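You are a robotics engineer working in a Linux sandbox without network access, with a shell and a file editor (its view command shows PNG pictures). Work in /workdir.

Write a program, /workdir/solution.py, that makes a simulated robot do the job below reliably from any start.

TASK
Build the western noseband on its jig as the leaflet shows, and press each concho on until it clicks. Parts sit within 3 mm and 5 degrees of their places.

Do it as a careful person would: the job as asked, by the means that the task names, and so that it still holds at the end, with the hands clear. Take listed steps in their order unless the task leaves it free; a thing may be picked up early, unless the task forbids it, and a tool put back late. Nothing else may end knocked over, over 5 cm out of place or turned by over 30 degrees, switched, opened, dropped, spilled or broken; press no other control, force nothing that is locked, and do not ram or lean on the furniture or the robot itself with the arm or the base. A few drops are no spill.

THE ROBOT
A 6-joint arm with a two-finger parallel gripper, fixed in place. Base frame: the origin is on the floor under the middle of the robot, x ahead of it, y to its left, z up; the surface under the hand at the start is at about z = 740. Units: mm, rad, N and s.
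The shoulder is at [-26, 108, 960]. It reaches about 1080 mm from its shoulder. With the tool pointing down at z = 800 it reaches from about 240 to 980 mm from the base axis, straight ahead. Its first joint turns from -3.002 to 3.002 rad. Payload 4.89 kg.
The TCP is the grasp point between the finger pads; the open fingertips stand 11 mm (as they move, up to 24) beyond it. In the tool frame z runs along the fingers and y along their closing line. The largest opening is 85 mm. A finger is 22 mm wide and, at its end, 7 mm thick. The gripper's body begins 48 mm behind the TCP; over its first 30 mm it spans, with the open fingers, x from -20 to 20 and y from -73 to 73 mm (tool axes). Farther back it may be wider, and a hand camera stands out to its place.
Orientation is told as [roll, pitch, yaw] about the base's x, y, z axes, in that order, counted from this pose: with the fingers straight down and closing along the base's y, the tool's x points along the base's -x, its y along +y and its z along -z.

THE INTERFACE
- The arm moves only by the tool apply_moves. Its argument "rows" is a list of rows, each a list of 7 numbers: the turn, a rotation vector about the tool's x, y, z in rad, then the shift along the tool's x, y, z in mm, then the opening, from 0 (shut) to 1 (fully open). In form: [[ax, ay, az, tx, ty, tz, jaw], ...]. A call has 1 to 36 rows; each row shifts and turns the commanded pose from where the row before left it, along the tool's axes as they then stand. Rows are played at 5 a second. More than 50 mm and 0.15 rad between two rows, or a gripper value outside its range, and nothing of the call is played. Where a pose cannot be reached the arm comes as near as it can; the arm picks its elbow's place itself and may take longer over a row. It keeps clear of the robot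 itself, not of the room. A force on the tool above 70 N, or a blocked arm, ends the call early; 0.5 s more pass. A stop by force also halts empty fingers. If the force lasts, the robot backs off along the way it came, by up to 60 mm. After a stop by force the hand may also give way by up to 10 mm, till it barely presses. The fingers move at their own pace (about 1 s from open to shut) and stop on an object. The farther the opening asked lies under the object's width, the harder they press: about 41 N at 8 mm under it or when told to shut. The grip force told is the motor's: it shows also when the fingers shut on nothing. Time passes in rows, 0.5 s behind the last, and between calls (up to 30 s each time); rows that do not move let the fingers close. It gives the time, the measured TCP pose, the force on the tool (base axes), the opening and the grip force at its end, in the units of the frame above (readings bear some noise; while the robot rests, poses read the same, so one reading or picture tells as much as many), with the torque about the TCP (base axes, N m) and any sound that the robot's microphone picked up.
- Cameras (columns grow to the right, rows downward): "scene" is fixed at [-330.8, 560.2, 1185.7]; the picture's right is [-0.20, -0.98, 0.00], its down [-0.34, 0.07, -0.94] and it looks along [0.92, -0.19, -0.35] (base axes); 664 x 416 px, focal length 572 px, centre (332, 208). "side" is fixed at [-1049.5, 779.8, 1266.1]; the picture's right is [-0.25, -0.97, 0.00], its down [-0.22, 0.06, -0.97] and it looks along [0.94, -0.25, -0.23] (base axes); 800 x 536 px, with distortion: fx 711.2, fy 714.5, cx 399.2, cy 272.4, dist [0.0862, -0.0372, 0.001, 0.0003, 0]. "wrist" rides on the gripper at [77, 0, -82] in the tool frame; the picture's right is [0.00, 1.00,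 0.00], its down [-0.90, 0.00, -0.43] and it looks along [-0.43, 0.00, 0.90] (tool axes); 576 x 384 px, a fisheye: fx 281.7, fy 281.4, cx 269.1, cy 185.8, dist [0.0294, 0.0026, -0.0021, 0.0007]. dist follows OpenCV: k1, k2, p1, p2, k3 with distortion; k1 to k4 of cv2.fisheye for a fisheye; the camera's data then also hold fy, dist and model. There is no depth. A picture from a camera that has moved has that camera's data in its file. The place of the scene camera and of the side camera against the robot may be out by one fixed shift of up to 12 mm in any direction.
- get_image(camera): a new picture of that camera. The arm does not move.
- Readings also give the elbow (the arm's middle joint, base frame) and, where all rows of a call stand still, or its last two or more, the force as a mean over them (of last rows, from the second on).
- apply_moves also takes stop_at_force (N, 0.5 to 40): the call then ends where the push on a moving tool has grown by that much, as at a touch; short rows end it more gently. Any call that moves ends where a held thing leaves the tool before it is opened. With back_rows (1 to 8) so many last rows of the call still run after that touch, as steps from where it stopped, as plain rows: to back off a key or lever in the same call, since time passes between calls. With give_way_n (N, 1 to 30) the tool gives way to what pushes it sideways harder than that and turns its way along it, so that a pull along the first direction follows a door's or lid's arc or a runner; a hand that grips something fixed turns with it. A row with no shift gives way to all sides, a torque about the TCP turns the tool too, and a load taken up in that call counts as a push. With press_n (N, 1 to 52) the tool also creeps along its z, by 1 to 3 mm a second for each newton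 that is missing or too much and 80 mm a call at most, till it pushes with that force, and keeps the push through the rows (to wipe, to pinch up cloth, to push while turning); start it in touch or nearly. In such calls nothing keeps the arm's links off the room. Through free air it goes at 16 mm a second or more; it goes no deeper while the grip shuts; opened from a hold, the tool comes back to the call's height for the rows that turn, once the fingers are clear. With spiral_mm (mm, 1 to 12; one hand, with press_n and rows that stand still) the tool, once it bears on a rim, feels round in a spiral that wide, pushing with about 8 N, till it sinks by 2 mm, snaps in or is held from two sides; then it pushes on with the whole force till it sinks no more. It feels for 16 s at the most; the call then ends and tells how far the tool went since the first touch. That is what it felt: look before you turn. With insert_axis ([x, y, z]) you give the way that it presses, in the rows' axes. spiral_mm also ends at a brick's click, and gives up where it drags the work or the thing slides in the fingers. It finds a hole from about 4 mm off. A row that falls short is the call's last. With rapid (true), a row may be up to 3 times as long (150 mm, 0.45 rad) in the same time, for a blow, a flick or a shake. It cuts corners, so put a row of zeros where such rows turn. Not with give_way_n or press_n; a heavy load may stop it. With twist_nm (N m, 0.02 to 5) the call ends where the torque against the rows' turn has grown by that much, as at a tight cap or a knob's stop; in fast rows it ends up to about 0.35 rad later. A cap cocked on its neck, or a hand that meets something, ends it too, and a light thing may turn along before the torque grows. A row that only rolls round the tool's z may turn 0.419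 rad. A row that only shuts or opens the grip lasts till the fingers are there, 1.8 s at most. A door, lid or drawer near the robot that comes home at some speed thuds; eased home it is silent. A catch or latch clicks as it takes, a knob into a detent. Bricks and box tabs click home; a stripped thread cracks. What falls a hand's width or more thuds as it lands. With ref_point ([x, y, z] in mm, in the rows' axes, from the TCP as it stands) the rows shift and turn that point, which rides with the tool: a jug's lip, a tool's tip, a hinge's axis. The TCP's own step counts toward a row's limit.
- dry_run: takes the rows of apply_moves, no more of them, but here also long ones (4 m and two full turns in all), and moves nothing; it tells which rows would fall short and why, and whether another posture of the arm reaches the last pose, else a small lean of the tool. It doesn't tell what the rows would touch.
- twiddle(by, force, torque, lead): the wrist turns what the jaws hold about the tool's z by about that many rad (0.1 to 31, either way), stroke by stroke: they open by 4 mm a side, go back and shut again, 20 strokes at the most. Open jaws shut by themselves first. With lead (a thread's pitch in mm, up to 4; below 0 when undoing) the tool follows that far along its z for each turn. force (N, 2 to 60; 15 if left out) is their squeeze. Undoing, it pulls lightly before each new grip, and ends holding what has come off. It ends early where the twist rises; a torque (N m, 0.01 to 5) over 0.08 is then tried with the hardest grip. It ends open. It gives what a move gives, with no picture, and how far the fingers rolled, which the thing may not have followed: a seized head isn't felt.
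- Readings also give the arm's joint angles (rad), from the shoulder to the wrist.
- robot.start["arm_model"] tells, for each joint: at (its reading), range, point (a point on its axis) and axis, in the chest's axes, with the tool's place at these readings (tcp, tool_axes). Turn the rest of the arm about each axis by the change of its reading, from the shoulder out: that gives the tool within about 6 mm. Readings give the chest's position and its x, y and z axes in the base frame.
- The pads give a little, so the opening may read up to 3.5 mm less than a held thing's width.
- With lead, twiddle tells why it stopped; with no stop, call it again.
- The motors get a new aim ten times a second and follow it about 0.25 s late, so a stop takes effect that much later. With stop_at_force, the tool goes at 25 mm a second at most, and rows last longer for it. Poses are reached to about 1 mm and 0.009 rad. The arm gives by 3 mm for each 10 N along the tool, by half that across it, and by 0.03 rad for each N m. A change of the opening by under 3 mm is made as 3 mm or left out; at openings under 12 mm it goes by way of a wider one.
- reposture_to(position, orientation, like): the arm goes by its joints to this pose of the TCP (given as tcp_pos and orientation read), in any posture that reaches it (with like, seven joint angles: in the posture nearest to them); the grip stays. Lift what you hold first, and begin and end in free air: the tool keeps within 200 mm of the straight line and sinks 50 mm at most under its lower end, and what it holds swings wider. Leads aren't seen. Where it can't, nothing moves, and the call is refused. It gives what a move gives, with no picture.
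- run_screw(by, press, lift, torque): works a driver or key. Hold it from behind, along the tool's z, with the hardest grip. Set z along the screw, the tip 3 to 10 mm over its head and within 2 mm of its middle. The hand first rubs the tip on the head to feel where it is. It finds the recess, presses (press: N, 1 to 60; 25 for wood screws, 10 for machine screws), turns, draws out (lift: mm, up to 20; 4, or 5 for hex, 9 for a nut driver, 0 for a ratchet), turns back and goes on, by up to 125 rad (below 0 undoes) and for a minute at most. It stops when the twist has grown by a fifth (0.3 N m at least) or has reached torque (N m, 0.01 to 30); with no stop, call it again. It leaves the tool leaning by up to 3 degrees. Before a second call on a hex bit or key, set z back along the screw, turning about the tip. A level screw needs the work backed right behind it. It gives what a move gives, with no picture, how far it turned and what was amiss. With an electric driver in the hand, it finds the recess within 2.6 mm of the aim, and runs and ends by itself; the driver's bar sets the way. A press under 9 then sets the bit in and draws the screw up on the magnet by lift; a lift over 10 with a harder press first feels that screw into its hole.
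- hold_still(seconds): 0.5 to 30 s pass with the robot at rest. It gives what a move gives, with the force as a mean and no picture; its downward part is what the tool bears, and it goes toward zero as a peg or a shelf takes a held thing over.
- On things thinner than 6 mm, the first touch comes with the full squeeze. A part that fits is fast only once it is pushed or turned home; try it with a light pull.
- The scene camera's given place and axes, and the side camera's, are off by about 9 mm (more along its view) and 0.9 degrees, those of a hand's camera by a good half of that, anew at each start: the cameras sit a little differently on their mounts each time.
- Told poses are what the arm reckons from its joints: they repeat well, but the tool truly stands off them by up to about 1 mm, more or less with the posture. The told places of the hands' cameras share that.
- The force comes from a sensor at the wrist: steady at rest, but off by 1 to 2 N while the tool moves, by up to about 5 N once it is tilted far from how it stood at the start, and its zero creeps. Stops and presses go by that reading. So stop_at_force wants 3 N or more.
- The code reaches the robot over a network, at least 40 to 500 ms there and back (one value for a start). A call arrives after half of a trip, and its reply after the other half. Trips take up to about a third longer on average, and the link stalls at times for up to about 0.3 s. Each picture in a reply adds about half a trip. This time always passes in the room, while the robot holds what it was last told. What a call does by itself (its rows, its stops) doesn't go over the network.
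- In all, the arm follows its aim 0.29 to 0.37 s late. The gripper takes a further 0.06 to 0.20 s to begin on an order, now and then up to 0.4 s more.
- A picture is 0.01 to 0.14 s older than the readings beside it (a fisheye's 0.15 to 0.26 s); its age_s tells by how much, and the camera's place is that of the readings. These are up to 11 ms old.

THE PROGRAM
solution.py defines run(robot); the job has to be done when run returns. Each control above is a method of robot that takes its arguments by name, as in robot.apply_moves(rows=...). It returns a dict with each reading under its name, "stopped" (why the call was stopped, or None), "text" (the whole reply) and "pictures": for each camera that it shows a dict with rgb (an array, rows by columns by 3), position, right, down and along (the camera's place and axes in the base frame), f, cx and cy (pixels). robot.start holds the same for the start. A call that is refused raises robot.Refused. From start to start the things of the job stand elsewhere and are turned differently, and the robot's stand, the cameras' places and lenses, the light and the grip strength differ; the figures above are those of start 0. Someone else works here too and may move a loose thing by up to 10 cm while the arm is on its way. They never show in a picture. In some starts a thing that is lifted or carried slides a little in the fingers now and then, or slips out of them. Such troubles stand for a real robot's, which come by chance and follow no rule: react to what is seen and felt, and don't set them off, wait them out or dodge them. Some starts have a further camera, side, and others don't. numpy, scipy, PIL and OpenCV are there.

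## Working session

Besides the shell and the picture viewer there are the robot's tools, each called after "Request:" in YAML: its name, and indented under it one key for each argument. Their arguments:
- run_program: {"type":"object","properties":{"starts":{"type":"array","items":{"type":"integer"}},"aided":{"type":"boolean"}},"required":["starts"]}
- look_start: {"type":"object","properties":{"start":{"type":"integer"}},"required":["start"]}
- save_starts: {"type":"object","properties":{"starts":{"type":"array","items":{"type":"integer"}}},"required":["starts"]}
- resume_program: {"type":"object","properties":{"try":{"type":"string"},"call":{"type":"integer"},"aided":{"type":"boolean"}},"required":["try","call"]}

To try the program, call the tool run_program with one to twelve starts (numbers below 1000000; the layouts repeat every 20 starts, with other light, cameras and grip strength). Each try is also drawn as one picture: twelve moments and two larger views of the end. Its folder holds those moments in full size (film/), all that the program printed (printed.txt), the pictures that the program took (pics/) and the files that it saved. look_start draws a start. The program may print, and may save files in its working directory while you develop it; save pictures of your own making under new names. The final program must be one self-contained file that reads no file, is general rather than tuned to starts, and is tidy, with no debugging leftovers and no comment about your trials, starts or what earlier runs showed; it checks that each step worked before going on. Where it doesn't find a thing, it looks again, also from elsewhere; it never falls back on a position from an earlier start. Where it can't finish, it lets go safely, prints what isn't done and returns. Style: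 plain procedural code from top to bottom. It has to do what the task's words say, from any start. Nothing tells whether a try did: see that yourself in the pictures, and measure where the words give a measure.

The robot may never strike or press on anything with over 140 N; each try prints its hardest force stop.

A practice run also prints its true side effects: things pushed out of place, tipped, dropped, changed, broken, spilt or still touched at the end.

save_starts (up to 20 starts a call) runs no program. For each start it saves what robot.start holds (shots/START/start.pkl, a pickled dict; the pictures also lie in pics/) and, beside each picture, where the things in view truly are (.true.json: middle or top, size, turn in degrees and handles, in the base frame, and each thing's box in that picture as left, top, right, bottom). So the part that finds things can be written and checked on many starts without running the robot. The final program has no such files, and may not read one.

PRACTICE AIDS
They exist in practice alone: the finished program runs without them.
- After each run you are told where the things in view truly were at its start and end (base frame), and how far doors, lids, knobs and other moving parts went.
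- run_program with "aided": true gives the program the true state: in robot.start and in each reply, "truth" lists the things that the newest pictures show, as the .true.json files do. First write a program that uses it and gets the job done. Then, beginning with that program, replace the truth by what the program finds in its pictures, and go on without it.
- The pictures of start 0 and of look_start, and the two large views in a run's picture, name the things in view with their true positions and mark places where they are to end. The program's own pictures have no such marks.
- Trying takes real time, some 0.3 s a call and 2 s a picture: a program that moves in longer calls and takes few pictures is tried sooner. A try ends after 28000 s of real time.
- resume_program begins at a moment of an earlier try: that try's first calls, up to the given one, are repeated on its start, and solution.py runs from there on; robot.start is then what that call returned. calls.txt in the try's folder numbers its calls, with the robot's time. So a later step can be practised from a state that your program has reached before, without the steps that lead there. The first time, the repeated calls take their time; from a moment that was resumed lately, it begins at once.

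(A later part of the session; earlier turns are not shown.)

```bash
cd /workdir && sed -n 900,1260p solution.py
```

```text
    return poses


def best_fit(name, pics, starts):
    """The pose that suits the pictures best, and how well it does in the poorer of them."""
    shape = PARTS[name]
    turn = 0.06 if shape.across else shape.period / 6
    twists = np.arange(3) * shape.period / 3 if shape.period and not shape.across else [0]
    fits = []
    for position, rot in starts:
        for lean in (0.0, min(0.12, 8 / shape.size)) if abs(rot[2, 2]) > 0.999 else (0.12,):
            for twist in twists:
                start = position, rot @ turn_z(twist)
                pose, support = fit_pose(pics, edges_of(name), start, [2, 2, 2, lean, lean, turn], rot)
                resting = lean == 0 or (name == "post" and abs(lean_of(pose[1]) - POST_LYING) < 0.1)
                fits.append((support.mean() + 0.08 * resting, support.min(), pose))
    _, support, pose = max(fits, key=lambda fit: fit[0])
    return pose, support


def fit_any_way(name, pics, rough):
    """The best pose of a part near a rough pose, and its support. If it does not lie level, other ways are tried."""
    shape = PARTS[name]
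    masked = without_jig(pics) if shape.colour == "grey" and not over_jig(rough[0], -8) else pics
    if name == "post":
        return best_fit(name, pics, [rough] + spot_tumbled(name, pics, rough))
    pose, support = best_fit(name, pics, guesses(name, masked, rough))
    if support < 0.5:
        starts = guesses(name, pics, pose, "anything") + guesses(name, pics, rough, "anything")
        pose, support = best_fit(name, pics, starts)
    if support < 0.5 and "concho" in name:
        return best_fit(name, pics, [pose] + spot_tumbled(name, masked, rough))
    unsure = support < 0.55 or ("strap" in name and lean_of(pose[1]) > 0.03)
    if unsure and max(colour_share(pic, name, pose) for pic in pics) > 0.3:
        top = guesses(name, masked, pose)[-1][0] + shape.height * UP
        damping = [1, max(1, shape.size / 45), 1]
        rots = [turn_z(twist_of(pose[1])) @ Rotation.from_rotvec(lean * flat(axis) / damping).as_matrix()
                for lean, count in ((0.25, 6), (0.55, 8), (0.85, 10)) for axis in np.arange(count) * 2 * np.pi / count]
        return best_fit(name, pics, [pose] + [(top - shape.height * rot[:, 2], rot) for rot in rots])
    return pose, support


def strictness_for(name, pose):
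    """A poorer sight will do where only a fallen part can lie, most of all for a concho that mirrors the ground."""
    if not (job.upset and was_bare(pose[0])):
        return job.strictness
    if "concho" in name and abs(pose[1][2, 2]) < 0.3:
        return 0.5
    return 0.72 if PARTS[name].colour in ("grey", "black") else job.strictness


def on_stand(name, pose):
    """Whether a part still rests on its stand, so that its height is known."""
    return (name != "post" and not job.upset and lean_of(pose[1]) < 0.04 and not over_jig(pose[0], 20)
            and abs(pose[0][2] - job.bench - STAND) < 3 + PARTS[name].size / 50)


def locate(name, pics, rough):
    """The pose of a part that shows near a rough pose in two pictures, or None."""
    pose, support = fit_any_way(name, pics, rough)
    colour = max(colour_share(pic, name, pose) for pic in pics)
    strictness = strictness_for(name, pose)
    if min(support / LEAST_SUPPORT.get(name, 0.42), colour / 0.4) < strictness or is_built_in(name, pose[0], 5):
        return None
    body = body_of(name, pose)
    if (body[:, 2] < job.bench - 4 + (JIG_HEIGHT - 2) * over_jig(body, -3)).any():
        return None
    if name == "post":
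        lookalike = guesses("brass concho", pics, (pose[0] + 6 * pose[1][:, 2] - 4 * UP, np.eye(3)))
        if best_fit("brass concho", pics, lookalike)[1] > max(support, 0.52):
            return None
    if on_stand(name, pose):
        level = np.r_[pose[0][:2], job.bench + STAND], turn_z(twist_of(pose[1]))
        pose = fit_pose(pics, edges_of(name), level, [1, 1, 0, 0, 0, 0.01])[0]
    return pose


def beside(yaw, position):
    """A yaw that gives a second view of a place, on the side that is easier for the wrist."""
    return yaw + np.radians(75) * (1 if wrap(heading(position) - yaw) > 0 else -1)


def examine(name, rough, yaws):
    """Looks at a part closely along two yaws. Returns its pose, or None if it is not there."""
    shape = PARTS[name]
    height, opening = (130, FULL_OPEN) if shape.size > 100 else (72, max(50, shape.width + 30))
    pics = [look_at(rough[0] - 35 * (name == "post") * flat(yaw), yaw, height, opening) for yaw in yaws]
    return locate(name, pics, rough)


def leads_round(name, point):
    """Rough poses of a kind of part in new pictures of the surroundings of a point, the likeliest first."""
    pics = [look_at(point + shift * flat(heading(point)), heading(point), 190, FULL_OPEN) for shift in (-20, 60)]
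    found = candidates(name, pics, point, 170, on_ground=not over_jig(point, 170), fallen=job.upset)
    found.sort(key=lambda hit: apart(hit[1][0], point) / 250 - hit[0])
    return [pose for _, pose in found[:5]]


def leads_all_over(name, on_ground, fallen):
    """Rough poses of a kind of part in the newest pictures of the whole work area."""
    found = [pose for _, pose in candidates(name, job.pics, WORK_CENTRE, WORK_REACH, on_ground, fallen)]
    return sorted(found, key=lambda pose: (is_emptied(pose[0]), -heading(pose[0]) * (name == "post")))


def leads(name, near):
    """Rough poses worth a close look: those round a place or known from before, then from new looks all over."""
    if near is not None:
        yield from leads_round(name, near)
    if name not in job.leads:
        job.leads[name] = leads_all_over(name, on_ground=True, fallen=False)
    known = job.leads[name]
    known.sort(key=lambda rough: is_emptied(rough[0]))
    for rank in range(len(known)):
        rough = known.pop(0)
        yield rough
        if rank == 0:
            yield from leads_round(name, rough[0])
    for turn in (0.0, 0.1, -0.1):
        move(opening=FULL_OPEN)
        job.pics, job.leads, job.strictness, job.upset = sweep(turn), {}, 0.8 if turn else 1.0, True
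        yield from leads_all_over(name, on_ground=not turn, fallen=True)


def find(step, near=None):
    """The pose of a loose part for a step."""
    for rough in leads(step.name, near):
        yaw = grip_yaw(step, rough)
        pose = examine(step.name, rough, (beside(yaw, rough[0]), yaw))
        if pose:
            if on_stand(step.name, pose) or not lies_in(job.bare_area, pose[0]):
                job.emptied.append(pose[0])
            return pose
    raise Trouble(f"no {step.name} was found")


def clear_spot():
    """A place on a board or the bench where a part can be set down with the hand lying low beside it."""
    bearings = heading(job.jig[0]) + np.array([-0.3, 0.0, 0.3, 0.6])
    pics = [look_at(np.r_[arm.pivot, 0] + 620 * flat(bearing), bearing, 200, FULL_OPEN) for bearing in bearings]
    grid = level_grid(np.r_[job.jig[0][:2], job.bench + BOARD / 2], 500, 4.0)
    bench, wood, _ = plan_view(pics, ("bench", "wood"), grid) > 0.5
    for score, pose in spot("natural rosette", pics, np.r_[job.jig[0][:2], job.bench + STAND + 3], 500):
        wood &= (score < 0.55) | (np.linalg.norm(grid - pose[0], axis=-1) > 35)
    room = lambda mask: 4 * cv2.distanceTransform(cv2.medianBlur(mask.astype(np.uint8), 3), cv2.DIST_L2, 5)
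    east, north = np.moveaxis(grid[..., :2] - arm.pivot, -1, 0)
    back = np.arctan2(north, east) + LOW_YAW
    cells = (grid[..., :2] - grid[0, 0, :2]) / 4
    under_hand = [sample(room(bench | wood), cells + far / 4 * np.dstack([np.cos(back), np.sin(back)]))
                  for far in (60, 100, 140, 180)]
    score = np.minimum(np.maximum(room(bench), room(wood)), np.min(under_hand, 0) + 10 + 15 * wood)
    score[abs(np.hypot(east, north) - 600) > 90] = 0
    index = np.unravel_index(score.argmax(), score.shape)
    job.bare_area = np.vstack([job.bare_area, *level_grid(grid[index], 25, 5.0)])
    return np.r_[grid[index][:2], job.bench + BOARD * wood[index]]


# ---------------------------------------------------------------- picking and placing

# Other ways to try when a grip is blocked: a turn for a round part, a shift along the part for the rest.
GRIP_VARIANTS = ((0, 0), (-1.5, 9), (0.8, -9), (-0.8, 17), (0.4, -17), (-1.15, 0))
# From this distance on, the arm can hardly point straight down.
FAR = 905.0


def grip_yaw(step, pose, variant=0):
    """The tool's yaw for picking a part that suits both the place where it lies and the place where it goes."""
    shape, here, yaw, seat = PARTS[step.name], heading(pose[0]), twist_of(pose[1]), seat_of(step)
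    if shape.across is None:
        wanted = lean_way(pose[1]) + np.pi if lean_of(pose[1]) > (0.3 if step.name == "post" else 0.14) else here
        return nearest_yaw(yaw + shape.period / 2, shape.period, wanted + GRIP_VARIANTS[variant][0])
    turn = wrap(yaw_of(seat[1]) - yaw, shape.period)
    options = [yaw + (-1) ** variant * shape.across + side for side in (np.pi / 2, -np.pi / 2)]
    return min(options, key=lambda option: wrap(option - here) ** 2 + 2 * wrap(option + turn - heading(seat[0])) ** 2)


def square_to(pose, yaw, most_roll):
    """The tool's axes along a yaw, as square to a leaning part as the bench leaves room for."""
    limit = np.sin([FALLEN, most_roll])
    lean = np.clip(pose[1][:, 2] @ turn_z(yaw)[:, :2], -limit, limit)
    return turn_z(yaw) @ swing(np.r_[lean, np.sqrt(1 - lean @ lean)]) @ HAND_DOWN


def grip_on(step, pose, variant):
    """Where the fingertips go for one way of gripping a part, and the tool's axes."""
    shape, rot = PARTS[step.name], square_to(pose, grip_yaw(step, pose, variant), 0.27)
    if step.name == "post":
        return pose[0] + 8 * pose[1][:, 2] - 5 * rot[:, 0], rot
    shift = 0 if shape.across is None else GRIP_VARIANTS[variant][1] * min(1, shape.size / 100)
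    return pose[0] + pose[1] @ [shape.grip_x, 0, 0 if "concho" in step.name else -2.3] + shift * rot[:, 0], rot


def in_the_way(tips, rot, width):
    """How many points of the jig, and of what is built on it, the open fingers would meet."""
    points = np.vstack([body_of("jig", job.jig)] + [body_of(step.name, seat_of(step)) for step in job.done])
    along, across, depth = ((points - tips) @ rot).T
    return np.sum((abs(along) < 13) & (abs(abs(across) - width / 2 - 7) < 9) & (depth < -3.8))


def within_reach(tips, rot):
    """The tool's axes, pitched no more than the arm needs to get its fingertips to a place."""
    if apart(tips, arm.pivot) < FAR - 35:
        return rot
    outward = flat(heading(tips))
    for pitch in np.sign(rot[:, 0] @ outward) * np.radians([0, 4, 8, 12, 16, 20, 25, 30, 35]):
        pitched = rot @ Rotation.from_euler("y", pitch).as_matrix()
        if reachable(tips + 4 * outward + 50 * UP, pitched):
            return pitched
    raise Mishap("the part lies too far off for this grip")


def outline_in_hand(name, grip):
    """Points round a held part in the tool's frame, to keep it out of the search for other things."""
    shape = PARTS[name]
    outline = cv2.convexHull(shape.outline.astype(np.float32))[:, 0]
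    outline = outline[::max(1, len(outline) // 24)]
    outline = outline + 2 * np.sign(outline)
    return np.vstack([grip[0] + np.c_[outline, np.full(len(outline), z)] @ grip[1].T for z in (-1, shape.height + 1)])


def grasp(name, pose, tips, rot, margin, deeper=0.0, slack=3.5, span=None):
    """Shuts the fingers with their tips at a place and lifts. Returns the part's pose in the tool's frame.

    The tips go so much deeper if nothing stops them, and may be stopped short by slack.
    With span, the part's extent between the fingers, it may turn in them as they shut.
    """
    width, give = (span, 8 if "strap" in name else span - 2.5) if span else (PARTS[name].width, 3.5)
    goal = tips - finger_reach(width) * rot[:, 2]
    above = goal - (18.5 + slack) * rot[:, 2]
    travel(np.r_[above[:2], max(above[2], job.bench + 70)], rot, width + 2 * margin, rest=0)
    if feel_down(above, 20, 4, 0) is not None:
        raise Mishap("something is in the way of the fingers")
    settle(above, 0.8, 1)
    short = feel_down(goal - deeper * UP, 5, 4, deeper + slack)
    if short is None:
        settle(goal - deeper * UP, 0.6, 2)
    elif short > deeper + slack:
        raise Mishap("something is in the way of the fingers")
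    elif deeper:
        move(arm.position + 0.5 * UP, rest=1)
    move(opening=width - give - 6 if width - give > 18 else 0)
    if not -give < arm.reading["gripper_width"] - width < 2.5:
        release(margin)
        raise Mishap("the fingers missed the part")
    grip = relative(pose, measured())
    grip[0][1] -= (grip[0] + grip[1] @ [PARTS[name].grip_x, 0, 10 * (name == "post")])[1]
    arm.load, arm.origin = [outline_in_hand(name, grip)], (arm.position, arm.rot)
    arm.least_width = max(2, 0.75 * arm.reading["gripper_width"] - 1.5)
    move(arm.position + 14 * UP, opening=0, step=7)
    return grip


def pick(step, pose):
    """Takes a part that lies about level."""
    variants = np.roll(np.arange(len(GRIP_VARIANTS)), -job.blocked)
    ways = [grip_on(step, pose, variant) for variant in variants]
    tips, rot = min(ways, key=lambda way: in_the_way(*way, PARTS[step.name].width) + round(10 * abs(way[1][2, 1])))
    rot = within_reach(tips, rot)
    if step.name == "post":
        tips[2] = max(tips[2], job.bench + BOARD + 1.5)
        return grasp(step.name, pose, tips, rot, 9)
    deeper = 0 if on_stand(step.name, pose) else 7 if "strap" in step.name else 2
    return grasp(step.name, pose, tips, rot, 7, deeper)


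def pick_fallen_post(pose):
    """Takes a post by its shank, clear of the flange, with its tip toward the camera."""
    position, axis, ahead = pose[0], pose[1][:, 2], flat(lean_way(pose[1]))
    flange = FLANGE @ pose[1].T
    lowest = min(flange[:, 2].min(), 20 * axis[2] - 0.7)
    level = max(min(7 * axis[2], 16 * axis[2]) - 2.5, lowest)
    edge = (flange[flange[:, 2] > level - 2] @ ahead).max(initial=-20) + 1.5
    tips = position + level * UP + max(edge + 11, 12 * axis @ ahead) * ahead
    return grasp("post", pose, tips, pointing(lean_way(pose[1]) + np.pi), 5, deeper=4 * (level == lowest))


def pick_fallen_concho(name, pose):
    """Takes a concho across its rim, with its face toward the camera as far as the bench allows."""
    middle = pose[0] + 2.75 * pose[1][:, 2]
    ground = (pose[0] + solids_of(name)[0][0] @ pose[1].T)[:, 2].min()
    if lean_of(pose[1]) < np.radians(160):
        tips = np.r_[middle[:2], max(middle[2] - 4, ground + 1)]
        return grasp(name, pose, tips, pointing(lean_way(pose[1]) + np.pi), 6)
    yaw = heading(middle) + GRIP_VARIANTS[job.blocked % len(GRIP_VARIANTS)][0]
    tips = np.r_[middle[:2], ground + 5.5] + 6.5 * flat(yaw)
    return grasp(name, pose, tips, pointing(yaw, np.radians(-30)), 6, deeper=4)


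def release(margin):
    arm.load = []
    move(opening=arm.reading["gripper_width"] + 2 * margin, rest=1)


def carry(position, rot):
    """Lifts the held part till its lowest point is as high as it will be on arrival, then takes it there.

    A long way leads in from the bench's edge first, so that the part is carried over the bench.
    """
    dip = max(0, (arm.load[0] @ rot[2]).min() - (arm.load[0] @ arm.rot[2]).min())
    move(np.r_[arm.position[:2], max(position[2] + dip, arm.position[2])], step=15)
    inland = nearest_in(job.inland, arm.position)
    if apart(inland, arm.position) > 20 and apart(position, arm.position) > 40 + apart(inland, arm.position):
        move(np.r_[inland[:2], arm.position[2]], step=22)
    move(position, rot, step=22, rest=2)


def put_back():
    """Sets the held part down where it was taken from."""
    position, rot = arm.origin
    carry(np.r_[position[:2], max(arm.position[2], job.bench + 75)], rot)
    feel_down(position - 10 * UP, 5, 4, 14)
    release(6)


def set_aside(grip, pitch):
    """Sets the held part down in the clear, with the hand pitched that far. Returns about where it lies."""
    yaw = heading(job.spot) + LOW_YAW * (pitch > 0)
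    carry(job.spot + (50 + finger_reach(0)) * UP, pointing(yaw))
    rot = pointing(yaw, pitch)
    goal = job.spot - rot @ grip[0] * [1, 1, 0] - (arm.load[0] @ rot[2]).min() * UP
    move(goal + 25 * UP, rot, step=10, rest=1)
    feel_down(goal - 15 * UP, 3, 4, 21)
    release(6 if arm.reading["gripper_width"] < 10 else 3)
    move(arm.position - 20 * rot[:, 2] + 25 * UP, step=10)
    move(np.r_[arm.position[:2], job.bench + 85], pointing(yaw + 0.8))
    return job.spot, np.eye(3)


def turn_up(step, pose):
    """Takes a part that has fallen over, turns it toward upright and sets it down. Returns about where it lies."""
    job.spot = clear_spot() if job.spot is None else job.spot
    if step.name == "post":
        grip = pick_fallen_post(pose)
    else:
        grip = pick_fallen_concho(step.name, pose) if "concho" in step.name else pick(step, pose)
    face = grip[1][:, 2]
    return set_aside(grip, np.clip(nearest_yaw(np.arctan2(face[0], -face[2]), 2 * np.pi, 1.0) - 0.3, 0, np.radians(68)))


def clutter(pics, points):
    """The share of some points on the bench or a board at which the pictures show something other than bare ground."""
    colour = "bench" if points[0, 2] < job.bench + BOARD / 2 else "ground"
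    bare = np.array([sample(colour_map(pic, colour), project(pic, points)[None]) for pic in pics])
    shown = np.array([sample(clear_view(pic), project(pic, points)[None]) for pic in pics])
    return 1 - (bare * shown).sum() / max(shown.sum(), 1)


def look_all_round(step, pose):
    height = 90 + PARTS[step.name].size
    return [look_at(pose[0], heading(pose[0]) + turn, height, FULL_OPEN) for turn in (-2.2, -0.7, 0.7, 2.2)]


def hindrance(pics, lowest, tips, rot, span):
    """How badly a grip on a part suits: by what stands where the open fingers come down, and by its distance."""
    finger = np.array([[x, y + span / 2, 0] for x in np.arange(-12, 13, 2) for y in np.arange(3, 15, 2)])
    feet = tips + np.vstack([finger, -finger]) @ rot.T
    feet[:, 2] = job.bench + (BOARD if lowest > job.bench + BOARD - 2.5 else 0)
    crowding = 40 * clutter(pics, feet) if lowest < job.bench + JIG_HEIGHT - 3 else 0
    return crowding + in_the_way(tips, rot, span) + max(0, apart(tips, arm.pivot) - FAR) / 2 + span / 20


def pull_clear(step, pose):
```

```bash
cd /workdir && sed -n 1260,1600p solution.py
```

```text
def pull_clear(step, pose):
    """Moves a small part that lies too close to something else for its usual grip. Returns about where it lies."""
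    pics, body, middle = look_all_round(step, pose), body_of(step.name, pose), pose[0] + 3 * pose[1][:, 2]
    lowest = body[:, 2].min()
    middle[2] = max(job.bench + (BOARD if lowest > job.bench + BOARD - 2.5 else 0), lowest - 2.3)
    ways = []
    for rot in map(pointing, heading(middle) + np.radians(np.arange(-90, 90, 10))):
        along, across, depth = ((body - middle) @ rot).T
        span, askew = np.ptp(across), 12 * abs(pose[1][:, 2] @ rot[:, 1]) * ("rosette" in step.name)
        for shift in (0, 4, -4, 7.5, -7.5):
            tips = middle + rot @ [shift, (across.min() + across.max()) / 2, 0]
            slack = max(3.5, -depth[abs(along - shift) < 11].min() - 5)
            ways.append((hindrance(pics, lowest, tips, rot, span) + askew + abs(shift) / 3.75, tips, rot, slack, span))
    _, tips, rot, slack, span = sorted(ways, key=lambda way: way[0])[job.blocked // 3 * 5 % len(ways)]
    job.spot = clear_spot() if job.spot is None else job.spot
    grip = grasp(step.name, pose, tips, within_reach(tips, rot), 4, 3, slack, span)
    job.blocked += 1
    return set_aside(grip, 0)


def drag_strap(step, pose):
    """Takes a strap where it is narrow and drags it sideways into the clear. Returns about where it lies."""
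    pics, outline, lowest = look_all_round(step, pose), PARTS[step.name].outline, body_of(step.name, pose)[:, 2].min()
    yaw = nearest_yaw(twist_of(pose[1]), np.pi, heading(pose[0]))
    rot, ways = square_to(pose, yaw, FALLEN), []
    for shift in (80, -80, 100, -100, 122, -122):
        tips, span = pose[0] + pose[1] @ [shift, 0, -2.3], 2 * outline[abs(outline[:, 0] - shift) < 13, 1].max()
        ways.append((hindrance(pics, lowest, tips, rot, span) + abs(shift) / 30, tips, span))
    _, tips, span = sorted(ways, key=lambda way: way[0])[job.blocked * 2 // 3 % len(ways)]
    line = np.r_[pose[0][:2], job.bench] + np.arange(-60, 61, 3)[:, None] * flat(yaw)

    def crowding(far, side):
        band = lambda start: np.vstack([line + across * side for across in range(start, far + 51, 5)])
        too_far = apart(pose[0] + far * side, arm.pivot) > FAR
        return clutter(pics, band(45)) + 6 * over_jig(band(far - 50)).mean() + 2 * too_far + far / 300

    far, side = min(((far, flat(yaw + turn)) for far in (35, 60) for turn in (np.pi / 2, -np.pi / 2)),
                    key=lambda way: crowding(*way))
    grasp(step.name, pose, tips, within_reach(tips, rot), 4, 3, 5, span)
    job.blocked += 1
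    move(arm.position + far * side, step=7)
    feel_down(arm.position - 25 * UP, 5, 4, 25)
    release(4)
    return pose[0] + 0.8 * far * side, turn_z(twist_of(pose[1]))


def lies_awkwardly(step, pose):
    """Whether a part leans too much for its usual grip. A strap with one edge on the ground does so early."""
    rolled = "strap" in step.name and abs(pose[1][2, 1]) > 0.14 and not over_jig(pose[0], -22)
    return lean_of(pose[1]) > FALLEN or (rolled and job.blocked % 3 == 0)


def tool_at(pose, grip, period, wanted):
    """The tool's pose that gives a held part a pose, as near a wanted yaw as the part's symmetry allows."""
    rot = pose[1] @ grip[1].T
    yaw = twist_of(rot @ HAND_DOWN)
    rot = turn_z(nearest_yaw(yaw, period, wanted) - yaw) @ rot
    return pose[0] - rot @ grip[0], rot


def tool_for(step, grip):
    """The tool's pose that puts a held part on its seat, at the handiest yaw."""
    position, rot = seat_of(step)
    wanted = heading(position) if step.name == "post" else nearest_yaw(yaw_of(rot), np.pi, heading(position))
    if "strap" in step.name:
        wanted = 0.75 * attitude(arm.position, arm.rot)[2] + 0.25 * heading(position)
    return tool_at((position, rot), grip, PARTS[step.name].period, wanted)


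def check_grip(name, pic, grip):
    """Measures how a part sits in the fingers now; a slide or a pivot is believed only where it fits clearly better."""
    tool, turn = tool_pose(pic), 0.04 if PARTS[name].period else 0
    spreads = [1, 0.3, 0.6, 0.005, 0.015, turn], [4.5, 0.4, 4, 0.005, 0.015, turn], [4.5, 0.4, 4, 0.02, 0.15, 2 * turn]
    fits = [fit_pose([pic], edges_of(name), compose(tool, grip), spread, tool[1], past_load=False)
            for spread in spreads]
    best = np.argmax([support[0] - doubt for (_, support), doubt in zip(fits, (0, 0.12, 0.2))])
    new = relative(fits[best][0], tool)
    if fits[best][1][0] < 0.3 or new[0][2] < grip[0][2] - 4 or lean_of(new[1] @ grip[1].T) > FALLEN:
        raise Mishap("the part has slid too far in the fingers")
    return new


def hover_over(step, grip):
    """Carries a part to just above its seat and makes sure of the jig and of the grip. Returns the grip."""
    goal, rot = tool_for(step, grip)
    over = goal + (27 - step.height) * UP
    if "strap" in step.name and apart(over, arm.position) > 20:
        unturned = turn_z(attitude(arm.position, arm.rot)[2] - attitude(over, rot)[2]) @ rot
        carry(over - 60 * flat(heading(over)), unturned)
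        move(rot=rot)
    carry(over, rot)
    pic = look()
    if not jig_is_still(pic):
        raise Mishap("the jig was moved")
    return check_grip(step.name, pic, grip)


def lower_onto(step, goal, rot, offsets):
    """Lowers a held part into its pocket or over its post, at each offset in turn. Tells whether it got there."""
    entry = 5.5 if step.name == "post" else 19.5 - step.height
    enough = 2.0 if step.name == "post" else max(3.6, 14 - step.height)
    for along, across in offsets:
        aim = goal + rot @ [along, across, 0]
        move(aim + entry * UP, rot, step=10, rest=1)
        settle(aim + entry * UP)
        short = feel_down(aim - 5 * UP, 4, 7, 5 + min(enough, 4.5))
        if short is None or short < 5 + enough:
            return True
    return False


def place(step, grip):
    """Brings a held part to its seat and lets go of it there."""
    for offsets in ([(0, 0)], [(0, 0), (1.5, 0), (-1.5, 0)], [(0, 1.3), (0, -1.3), (3, 0), (-3, 0)]):
        if lower_onto(step, *tool_for(step, hover_over(step, grip)), offsets):
            release(7)
            return
    raise Mishap("the part does not go onto its seat")


def press_home(seat):
    """Presses a concho that sits on its post with the shut fingers, till it clicks or is all the way down."""
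    home = seat[0] + (PARTS["star concho"].height + finger_reach(0)) * UP
    travel(home + 25 * UP, pointing(heading(home)), opening=0)
    move(home + 9 * UP, step=10, rest=1)
    settle(home + 9 * UP, 0.6, 2)
    for force in (20, 35):
        if not arm.clicked:
            move(home - 16 * UP, step=4, touch=force)
    arm.clicked |= measured()[0][2] < home[2] + 0.8


def is_seated(step, pose):
    shift, turn = relative(pose, seat_of(step))
    twist = wrap(twist_of(turn), PARTS[step.name].period) if PARTS[step.name].period else 0
    most_twist = np.radians(2.5 if "concho" in step.name else 3.5)
    most_lean = np.radians(12 if "concho" in step.name else 8 if "rosette" in step.name else 4)
    return (np.hypot(*shift[:2]) < 2.2 and abs(shift[2]) < (2 if step.name == "post" else 4.8)
            and abs(twist) < most_twist and lean_of(turn) < most_lean)


# ---------------------------------------------------------------- the job

def look_again(step, expected):
    yaw = attitude(arm.position, arm.rot)[2]
    return examine(step.name, expected, (yaw, beside(yaw, expected[0])))


def look_across_jig(along, height):
    position, rot = job.jig
    across = nearest_yaw(yaw_of(rot) + np.pi / 2, np.pi, heading(position))
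    return look_at(position + along * rot[:, 0] + 10 * flat(across), across, height, FULL_OPEN)


def posts_show():
    """Whether every post stands out against the black strap."""
    pic = look_across_jig(0, 110)
    shanks = np.array([seat_of(step)[0] + np.arange(10, 18)[:, None] * UP for step in STEPS if step.name == "post"])
    return sample(colour_map(pic, "black") * clear_view(pic), project(pic, shanks)).mean(1).max() < 0.55


def fit_part(step, again=False):
    """Carries out one step of the leaflet; again, if its part has been on its seat before.

    Returns False if the black strap had to go back to where it was found, as something is wrong with the posts.
    """
    job.step, job.blocked, job.spot, job.strictness, arm.clicked = step, 0, None, 1.0, False
    pose, near = (look_again(step, seat_of(step)), seat_of(step)[0]) if again else (None, None)
    is_concho, on_loose_posts, misfits = "concho" in step.name, step.name == "black strap", 0
    for attempt in range(30):
        job.upset = again or attempt > 0
        try:
            if arm.load:
                misfits += 1
                put_back()
                find_jig_again()
            pose = pose or find(step, near)
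            home, near, seat = job.homes.setdefault(step, pose), pose[0], seat_of(step)
            seated = is_seated(step, pose)
            if is_concho and arm.clicked and apart(near, seat[0]) < 3:
                return True
            if seated and is_concho:
                press_home(seat)
                pose = look_again(step, seat)
            elif seated and (not on_loose_posts or posts_show()):
                return True
            elif job.blocked % 3 == 2 or lies_awkwardly(step, pose):
                rearrange = drag_strap if "strap" in step.name else pull_clear if job.blocked % 3 == 2 else turn_up
                expected = rearrange(step, pose)
                near, pose = expected[0], look_again(step, expected)
            elif on_loose_posts and (seated or misfits >= 2):
                arm.origin = tool_at(home, pick(step, pose), np.pi, heading(home[0]))
                put_back()
                job.leads[step.name] = [home]
                return False
            else:
                place(step, pick(step, pose))
                near, pose, misfits = seat[0], look_again(step, seat), misfits + 1
        except Mishap as mishap:
            print(f"{step.name}: {mishap}")
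            pose, job.shaken = None, True
            if arm.lost is not None:
                near, arm.lost = arm.lost, None
                move(opening=PARTS[step.name].width + 14, rest=1)
            elif not arm.load:
                job.blocked += 1
    raise Trouble(f"the {step.name} could not be fitted")


def doubtful_parts():
    """Looks over the jig. Returns the steps whose parts lie loose and uppermost but do not show on their seats."""
    for _ in range(2):
        pics = [look_across_jig(along, 100) for along in (-75, 0, 75)]
        if jig_is_still(pics[1]):
            break
        find_jig_again()
    doubtful = []
    uppermost = {step.along: step for step in sorted(job.done, key=STEPS.index)}
    for step in (step for step in uppermost.values() if "concho" not in step.name):
        pic, turn = pics[1 + np.sign(step.along)], 0.08 if PARTS[step.name].period else 0
        pose, support = fit_pose([pic], edges_of(step.name), seat_of(step), [0.7, 0.7, 0.7, 0, 0, turn])
        if support[0] < 0.35 or colour_share(pic, step.name, pose) < 0.4 or not is_seated(step, pose):
            doubtful.append(step)
    return doubtful


def check_layer():
    """Fits again what has moved since it was placed, before the next layer covers it."""
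    for _ in range(2):
        doubtful = doubtful_parts()
        if not doubtful:
            job.shaken = False
            return
        job.done = [step for step in job.done if step not in doubtful]
        for step in doubtful:
            fit_part(step, again=True)
            job.done.append(step)


def stray_on_jig():
    """A small piece of leather that a falling strap has flung onto the jig, as (step, pose), or None."""
    light = {step.name: step for step in STEPS if "rosette" in step.name or step.name == "diamond"}.values()
    pic = look_across_jig(0, 130)
    hits = [(score, step, rough) for step in light for surround in ("other", "anything")
            for score, rough in spot(step.name, [pic], job.jig[0] + 7 * UP, 150, surround) if over_jig(rough[0], -8)]
    score, step, rough = max(hits, key=lambda hit: hit[0], default=(0, None, None))
    pose = score > 0.62 and look_again(step, rough)
    return (step, pose) if pose else None


def clear_jig():
    """Takes stray parts off the jig. Tells whether there were none."""
    for attempt in range(6):
        stray = stray_on_jig()
        if not stray:
            return attempt == 0
        job.step, job.blocked, job.spot = stray[0], attempt, None
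        try:
            turn_up(*stray)
        except Mishap as mishap:
            print(f"{stray[0].name}: {mishap}")
            arm.lost = None
            if arm.load:
                put_back()
    raise Trouble("a stray part stays on the jig")


def fit_strap(step):
    """Fits a strap, with the posts standing and nothing else on the jig."""
    fitted = False
    for _ in range(5):
        if step.name == "black strap" and not fitted:
            clear_jig()
            check_layer()
        fitted = fit_part(step, again=fitted)
        if fitted and clear_jig():
            return
    raise Trouble(f"the {step.name} does not go onto the posts")


def square_dee(step):
    """Brings a dee clip back into line, if its concho has turned it, by shutting the fingers on it."""
    (position, axes), shape = seat_of(step), PARTS[step.name]
    yaw = nearest_yaw(yaw_of(axes), np.pi, heading(position))
    edges = shape.edges[np.linalg.norm(shape.edges[:, 0, :2], axis=1) > PARTS["brass concho"].size + 1]
    for _ in range(3):
        pics = [look_at(position, view, 72, 55) for view in (beside(yaw, position), yaw)]
        pose, support = fit_pose(pics, edges, (position, axes), [0.7, 0.7, 0.7, 0, 0, 0.15])
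        if support.min() < 0.4 or abs(yaw_of(axes.T @ pose[1])) < np.radians(3):
            return
        goal = pose[0] + 8 * axes[:, 0] + (1 + finger_reach(shape.width)) * UP
        move(goal + 22 * UP, opening=shape.width + 16, rest=1)
        settle(goal + 22 * UP)
        if (feel_down(goal, 5, 4, 2) or 0) < 2:
            move(opening=shape.width - 5)
            release(6)
    raise Trouble("a dee clip stays out of line")


def build():
    for step in STEPS:
        if step.name in ("natural rosette", "star concho") or ("concho" in step.name and job.shaken):
            check_layer()
        if "strap" in step.name:
            fit_strap(step)
        else:
            fit_part(step)
        job.done.append(step)
    for step in STEPS:
        if step.name == "dee clip":
            square_dee(step)


def withdraw():
    """Sets down whatever is still held and lifts the hand clear."""
    for _ in range(3):
        try:
            if arm.load:
                put_back()
            travel(np.r_[arm.position[:2], job.bench + 200])
            return
        except (Mishap, arm.robot.Refused) as trouble:
            print(f"While withdrawing: {trouble}")


def run(robot):
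    wake(robot)
    job.bench, job.done, job.emptied, job.homes = BENCH_Z, [], [], {}
    job.upset = job.shaken = False
    try:
        survey()
        build()
        print("The noseband is complete.")
    except (Trouble, Mishap, robot.Refused) as trouble:
        print(f"Stopped: {trouble}. Not done:", ", ".join(step.name for step in STEPS if step not in job.done))
    withdraw()
```

Request:
run_program:
  starts: [217,218]

```text
start 217: the program ran to its end; ended at 1029 s after 601 calls; force stops 0; side effects: none; picture: runs/053_start217/film.png
truly, at the start (base frame, mm): noseband jig middle [499.0, 527.0, 750.0], turned -45.0 degrees; rivet post middle [139.0, 698.0, 759.0], turned 66.0 degrees; rivet post middle [139.0, 642.0, 759.0], turned -121.0 degrees; rivet post middle [89.0, 687.0, 759.0], turned -13.0 degrees; rivet post middle [221.0, 627.0, 759.0], turned 145.0 degrees; rivet post middle [162.0, 593.0, 750.0], turned -29.0 degrees; black backing strap middle [342.0, 801.0, 760.0], turned -45.0 degrees; tan stitched strap middle [779.0, 334.0, 760.0], turned -47.0 degrees; turquoise diamond middle [717.0, 275.0, 759.0], turned -47.0 degrees; black rosette middle [216.0, 805.0, 759.0], turned -45.0 degrees; black rosette middle [650.0, 346.0, 759.0], turned -47.0 degrees; red rosette middle [281.0, 740.0, 759.0], turned -45.0 degrees; red rosette middle [784.0, 203.0, 759.0], turned -47.0 degrees; natural rosette middle [346.0, 675.0, 759.0], turned -45.0 degrees; dee clip middle [189.0, 722.0, 761.0], turned -45.0 degrees; dee clip middle [267.0, 644.0, 761.0], turned -45.0 degrees
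truly, at the end (base frame, mm): noseband jig middle [499.0, 527.0, 750.0], turned -45.0 degrees; rivet post middle [456.0, 570.0, 767.0], turned 39.0 degrees; rivet post middle [498.0, 527.0, 767.0], turned -154.0 degrees; rivet post middle [419.0, 607.0, 767.0], turned -41.0 degrees; rivet post middle [578.0, 447.0, 767.0], turned 109.0 degrees; rivet post middle [541.0, 484.0, 767.0], turned -64.0 degrees; black backing strap middle [499.0, 527.0, 762.0], turned -45.0 degrees; tan stitched strap middle [499.0, 527.0, 765.0], turned -45.0 degrees; turquoise diamond middle [499.0, 527.0, 768.0], turned -45.0 degrees; black rosette middle [541.0, 485.0, 768.0], turned -7.0 degrees; black rosette middle [456.0, 570.0, 768.0], turned 54.0 degrees; red rosette middle [541.0, 485.0, 771.0], turned 15.0 degrees; red rosette middle [456.0, 570.0, 771.0], turned 54.0 degrees; natural rosette middle [498.0, 528.0, 771.0], turned 36.0 degrees; dee clip middle [408.0, 618.0, 770.0], turned 135.0 degrees; dee clip middle [590.0, 437.0, 770.0], turned -43.0 degrees
The noseband is complete.

start 218: the program ran to its end; ended at 1351 s after 656 calls; force stops 0; side effects: none; picture: runs/053_start218/film.png
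truly, at the start (base frame, mm): noseband jig middle [605.0, 421.0, 750.0], turned -45.0 degrees; rivet post middle [167.0, 590.0, 750.0], turned 27.0 degrees; rivet post middle [366.0, 439.0, 759.0], turned 159.0 degrees; rivet post middle [326.0, 532.0, 759.0], turned -122.0 degrees; rivet post middle [216.0, 522.0, 745.0], turned 142.0 degrees; rivet post middle [357.0, 477.0, 759.0], turned 118.0 degrees; black backing strap middle [448.0, 695.0, 760.0], turned -45.0 degrees; tan stitched strap middle [879.0, 264.0, 760.0], turned -45.0 degrees; turquoise diamond middle [818.0, 203.0, 759.0], turned -45.0 degrees; black rosette middle [322.0, 699.0, 759.0], turned -45.0 degrees; black rosette middle [749.0, 272.0, 759.0], turned -45.0 degrees; red rosette middle [387.0, 634.0, 759.0], turned -45.0 degrees; red rosette middle [887.0, 134.0, 759.0], turned -45.0 degrees; natural rosette middle [452.0, 569.0, 759.0], turned -45.0 degrees; dee clip middle [295.0, 616.0, 761.0], turned -45.0 degrees; dee clip middle [373.0, 538.0, 761.0], turned -45.0 degrees
truly, at the end (base frame, mm): noseband jig middle [605.0, 421.0, 750.0], turned -45.0 degrees; rivet post middle [525.0, 501.0, 767.0], turned -8.0 degrees; rivet post middle [684.0, 341.0, 767.0], turned 132.0 degrees; rivet post middle [605.0, 421.0, 767.0], turned -148.0 degrees; rivet post middle [562.0, 463.0, 767.0], turned -174.0 degrees; rivet post middle [647.0, 378.0, 767.0], turned 92.0 degrees; black backing strap middle [605.0, 421.0, 762.0], turned -45.0 degrees; tan stitched strap middle [605.0, 421.0, 765.0], turned -45.0 degrees; turquoise diamond middle [605.0, 421.0, 768.0], turned 134.0 degrees; black rosette middle [648.0, 379.0, 768.0], turned -144.0 degrees; black rosette middle [562.0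, 463.0, 768.0], turned -127.0 degrees; red rosette middle [648.0, 379.0, 771.0], turned -144.0 degrees; red rosette middle [562.0, 463.0, 771.0], turned -84.0 degrees; natural rosette middle [605.0, 421.0, 771.0], turned -144.0 degrees; dee clip middle [694.0, 331.0, 770.0], turned -46.0 degrees; dee clip middle [514.0, 511.0, 770.0], turned 135.0 degrees
post: the part slipped out of the fingers
star concho: the part slipped out of the fingers
The noseband is complete.
```

View /workdir/runs/053_start218/film.png

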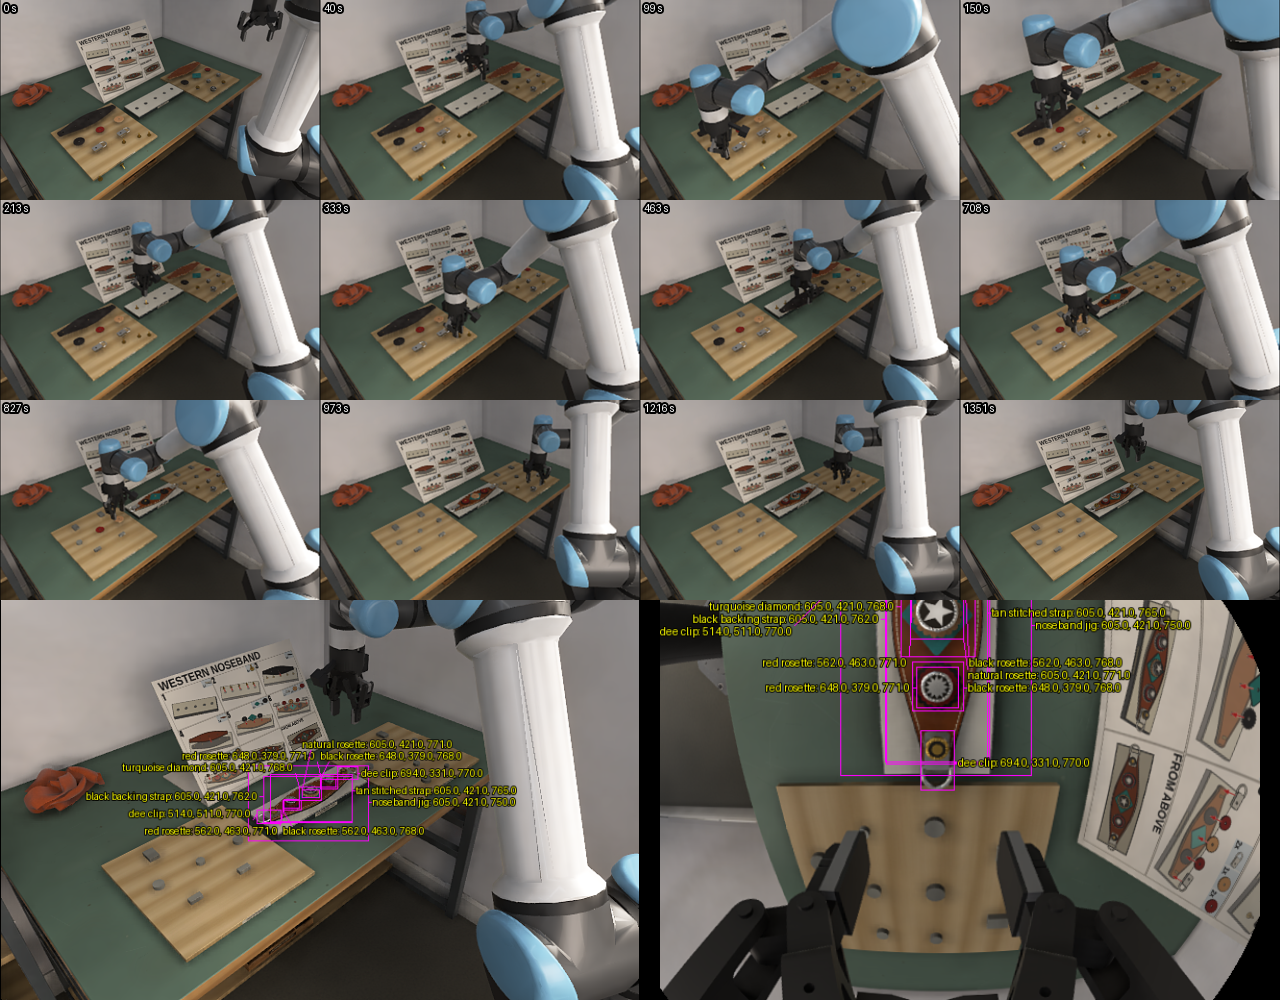

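```bash
cd /workdir; ls runs/053_start218 runs/053_start218/film; ls start0/pics
```

```text
runs/053_start218:
calls.txt
film
film.png
pics
printed.txt
solution.py

runs/053_start218/film:
00_0s.png
01_40s.png
02_99s.png
03_150s.png
04_213s.png
05_333s.png
06_463s.png
07_708s.png
08_827s.png
09_973s.png
10_1216s.png
11_1351s.png
000_scene.json
000_scene.png
000_side.json
000_side.png
000_wrist.json
000_wrist.png
```

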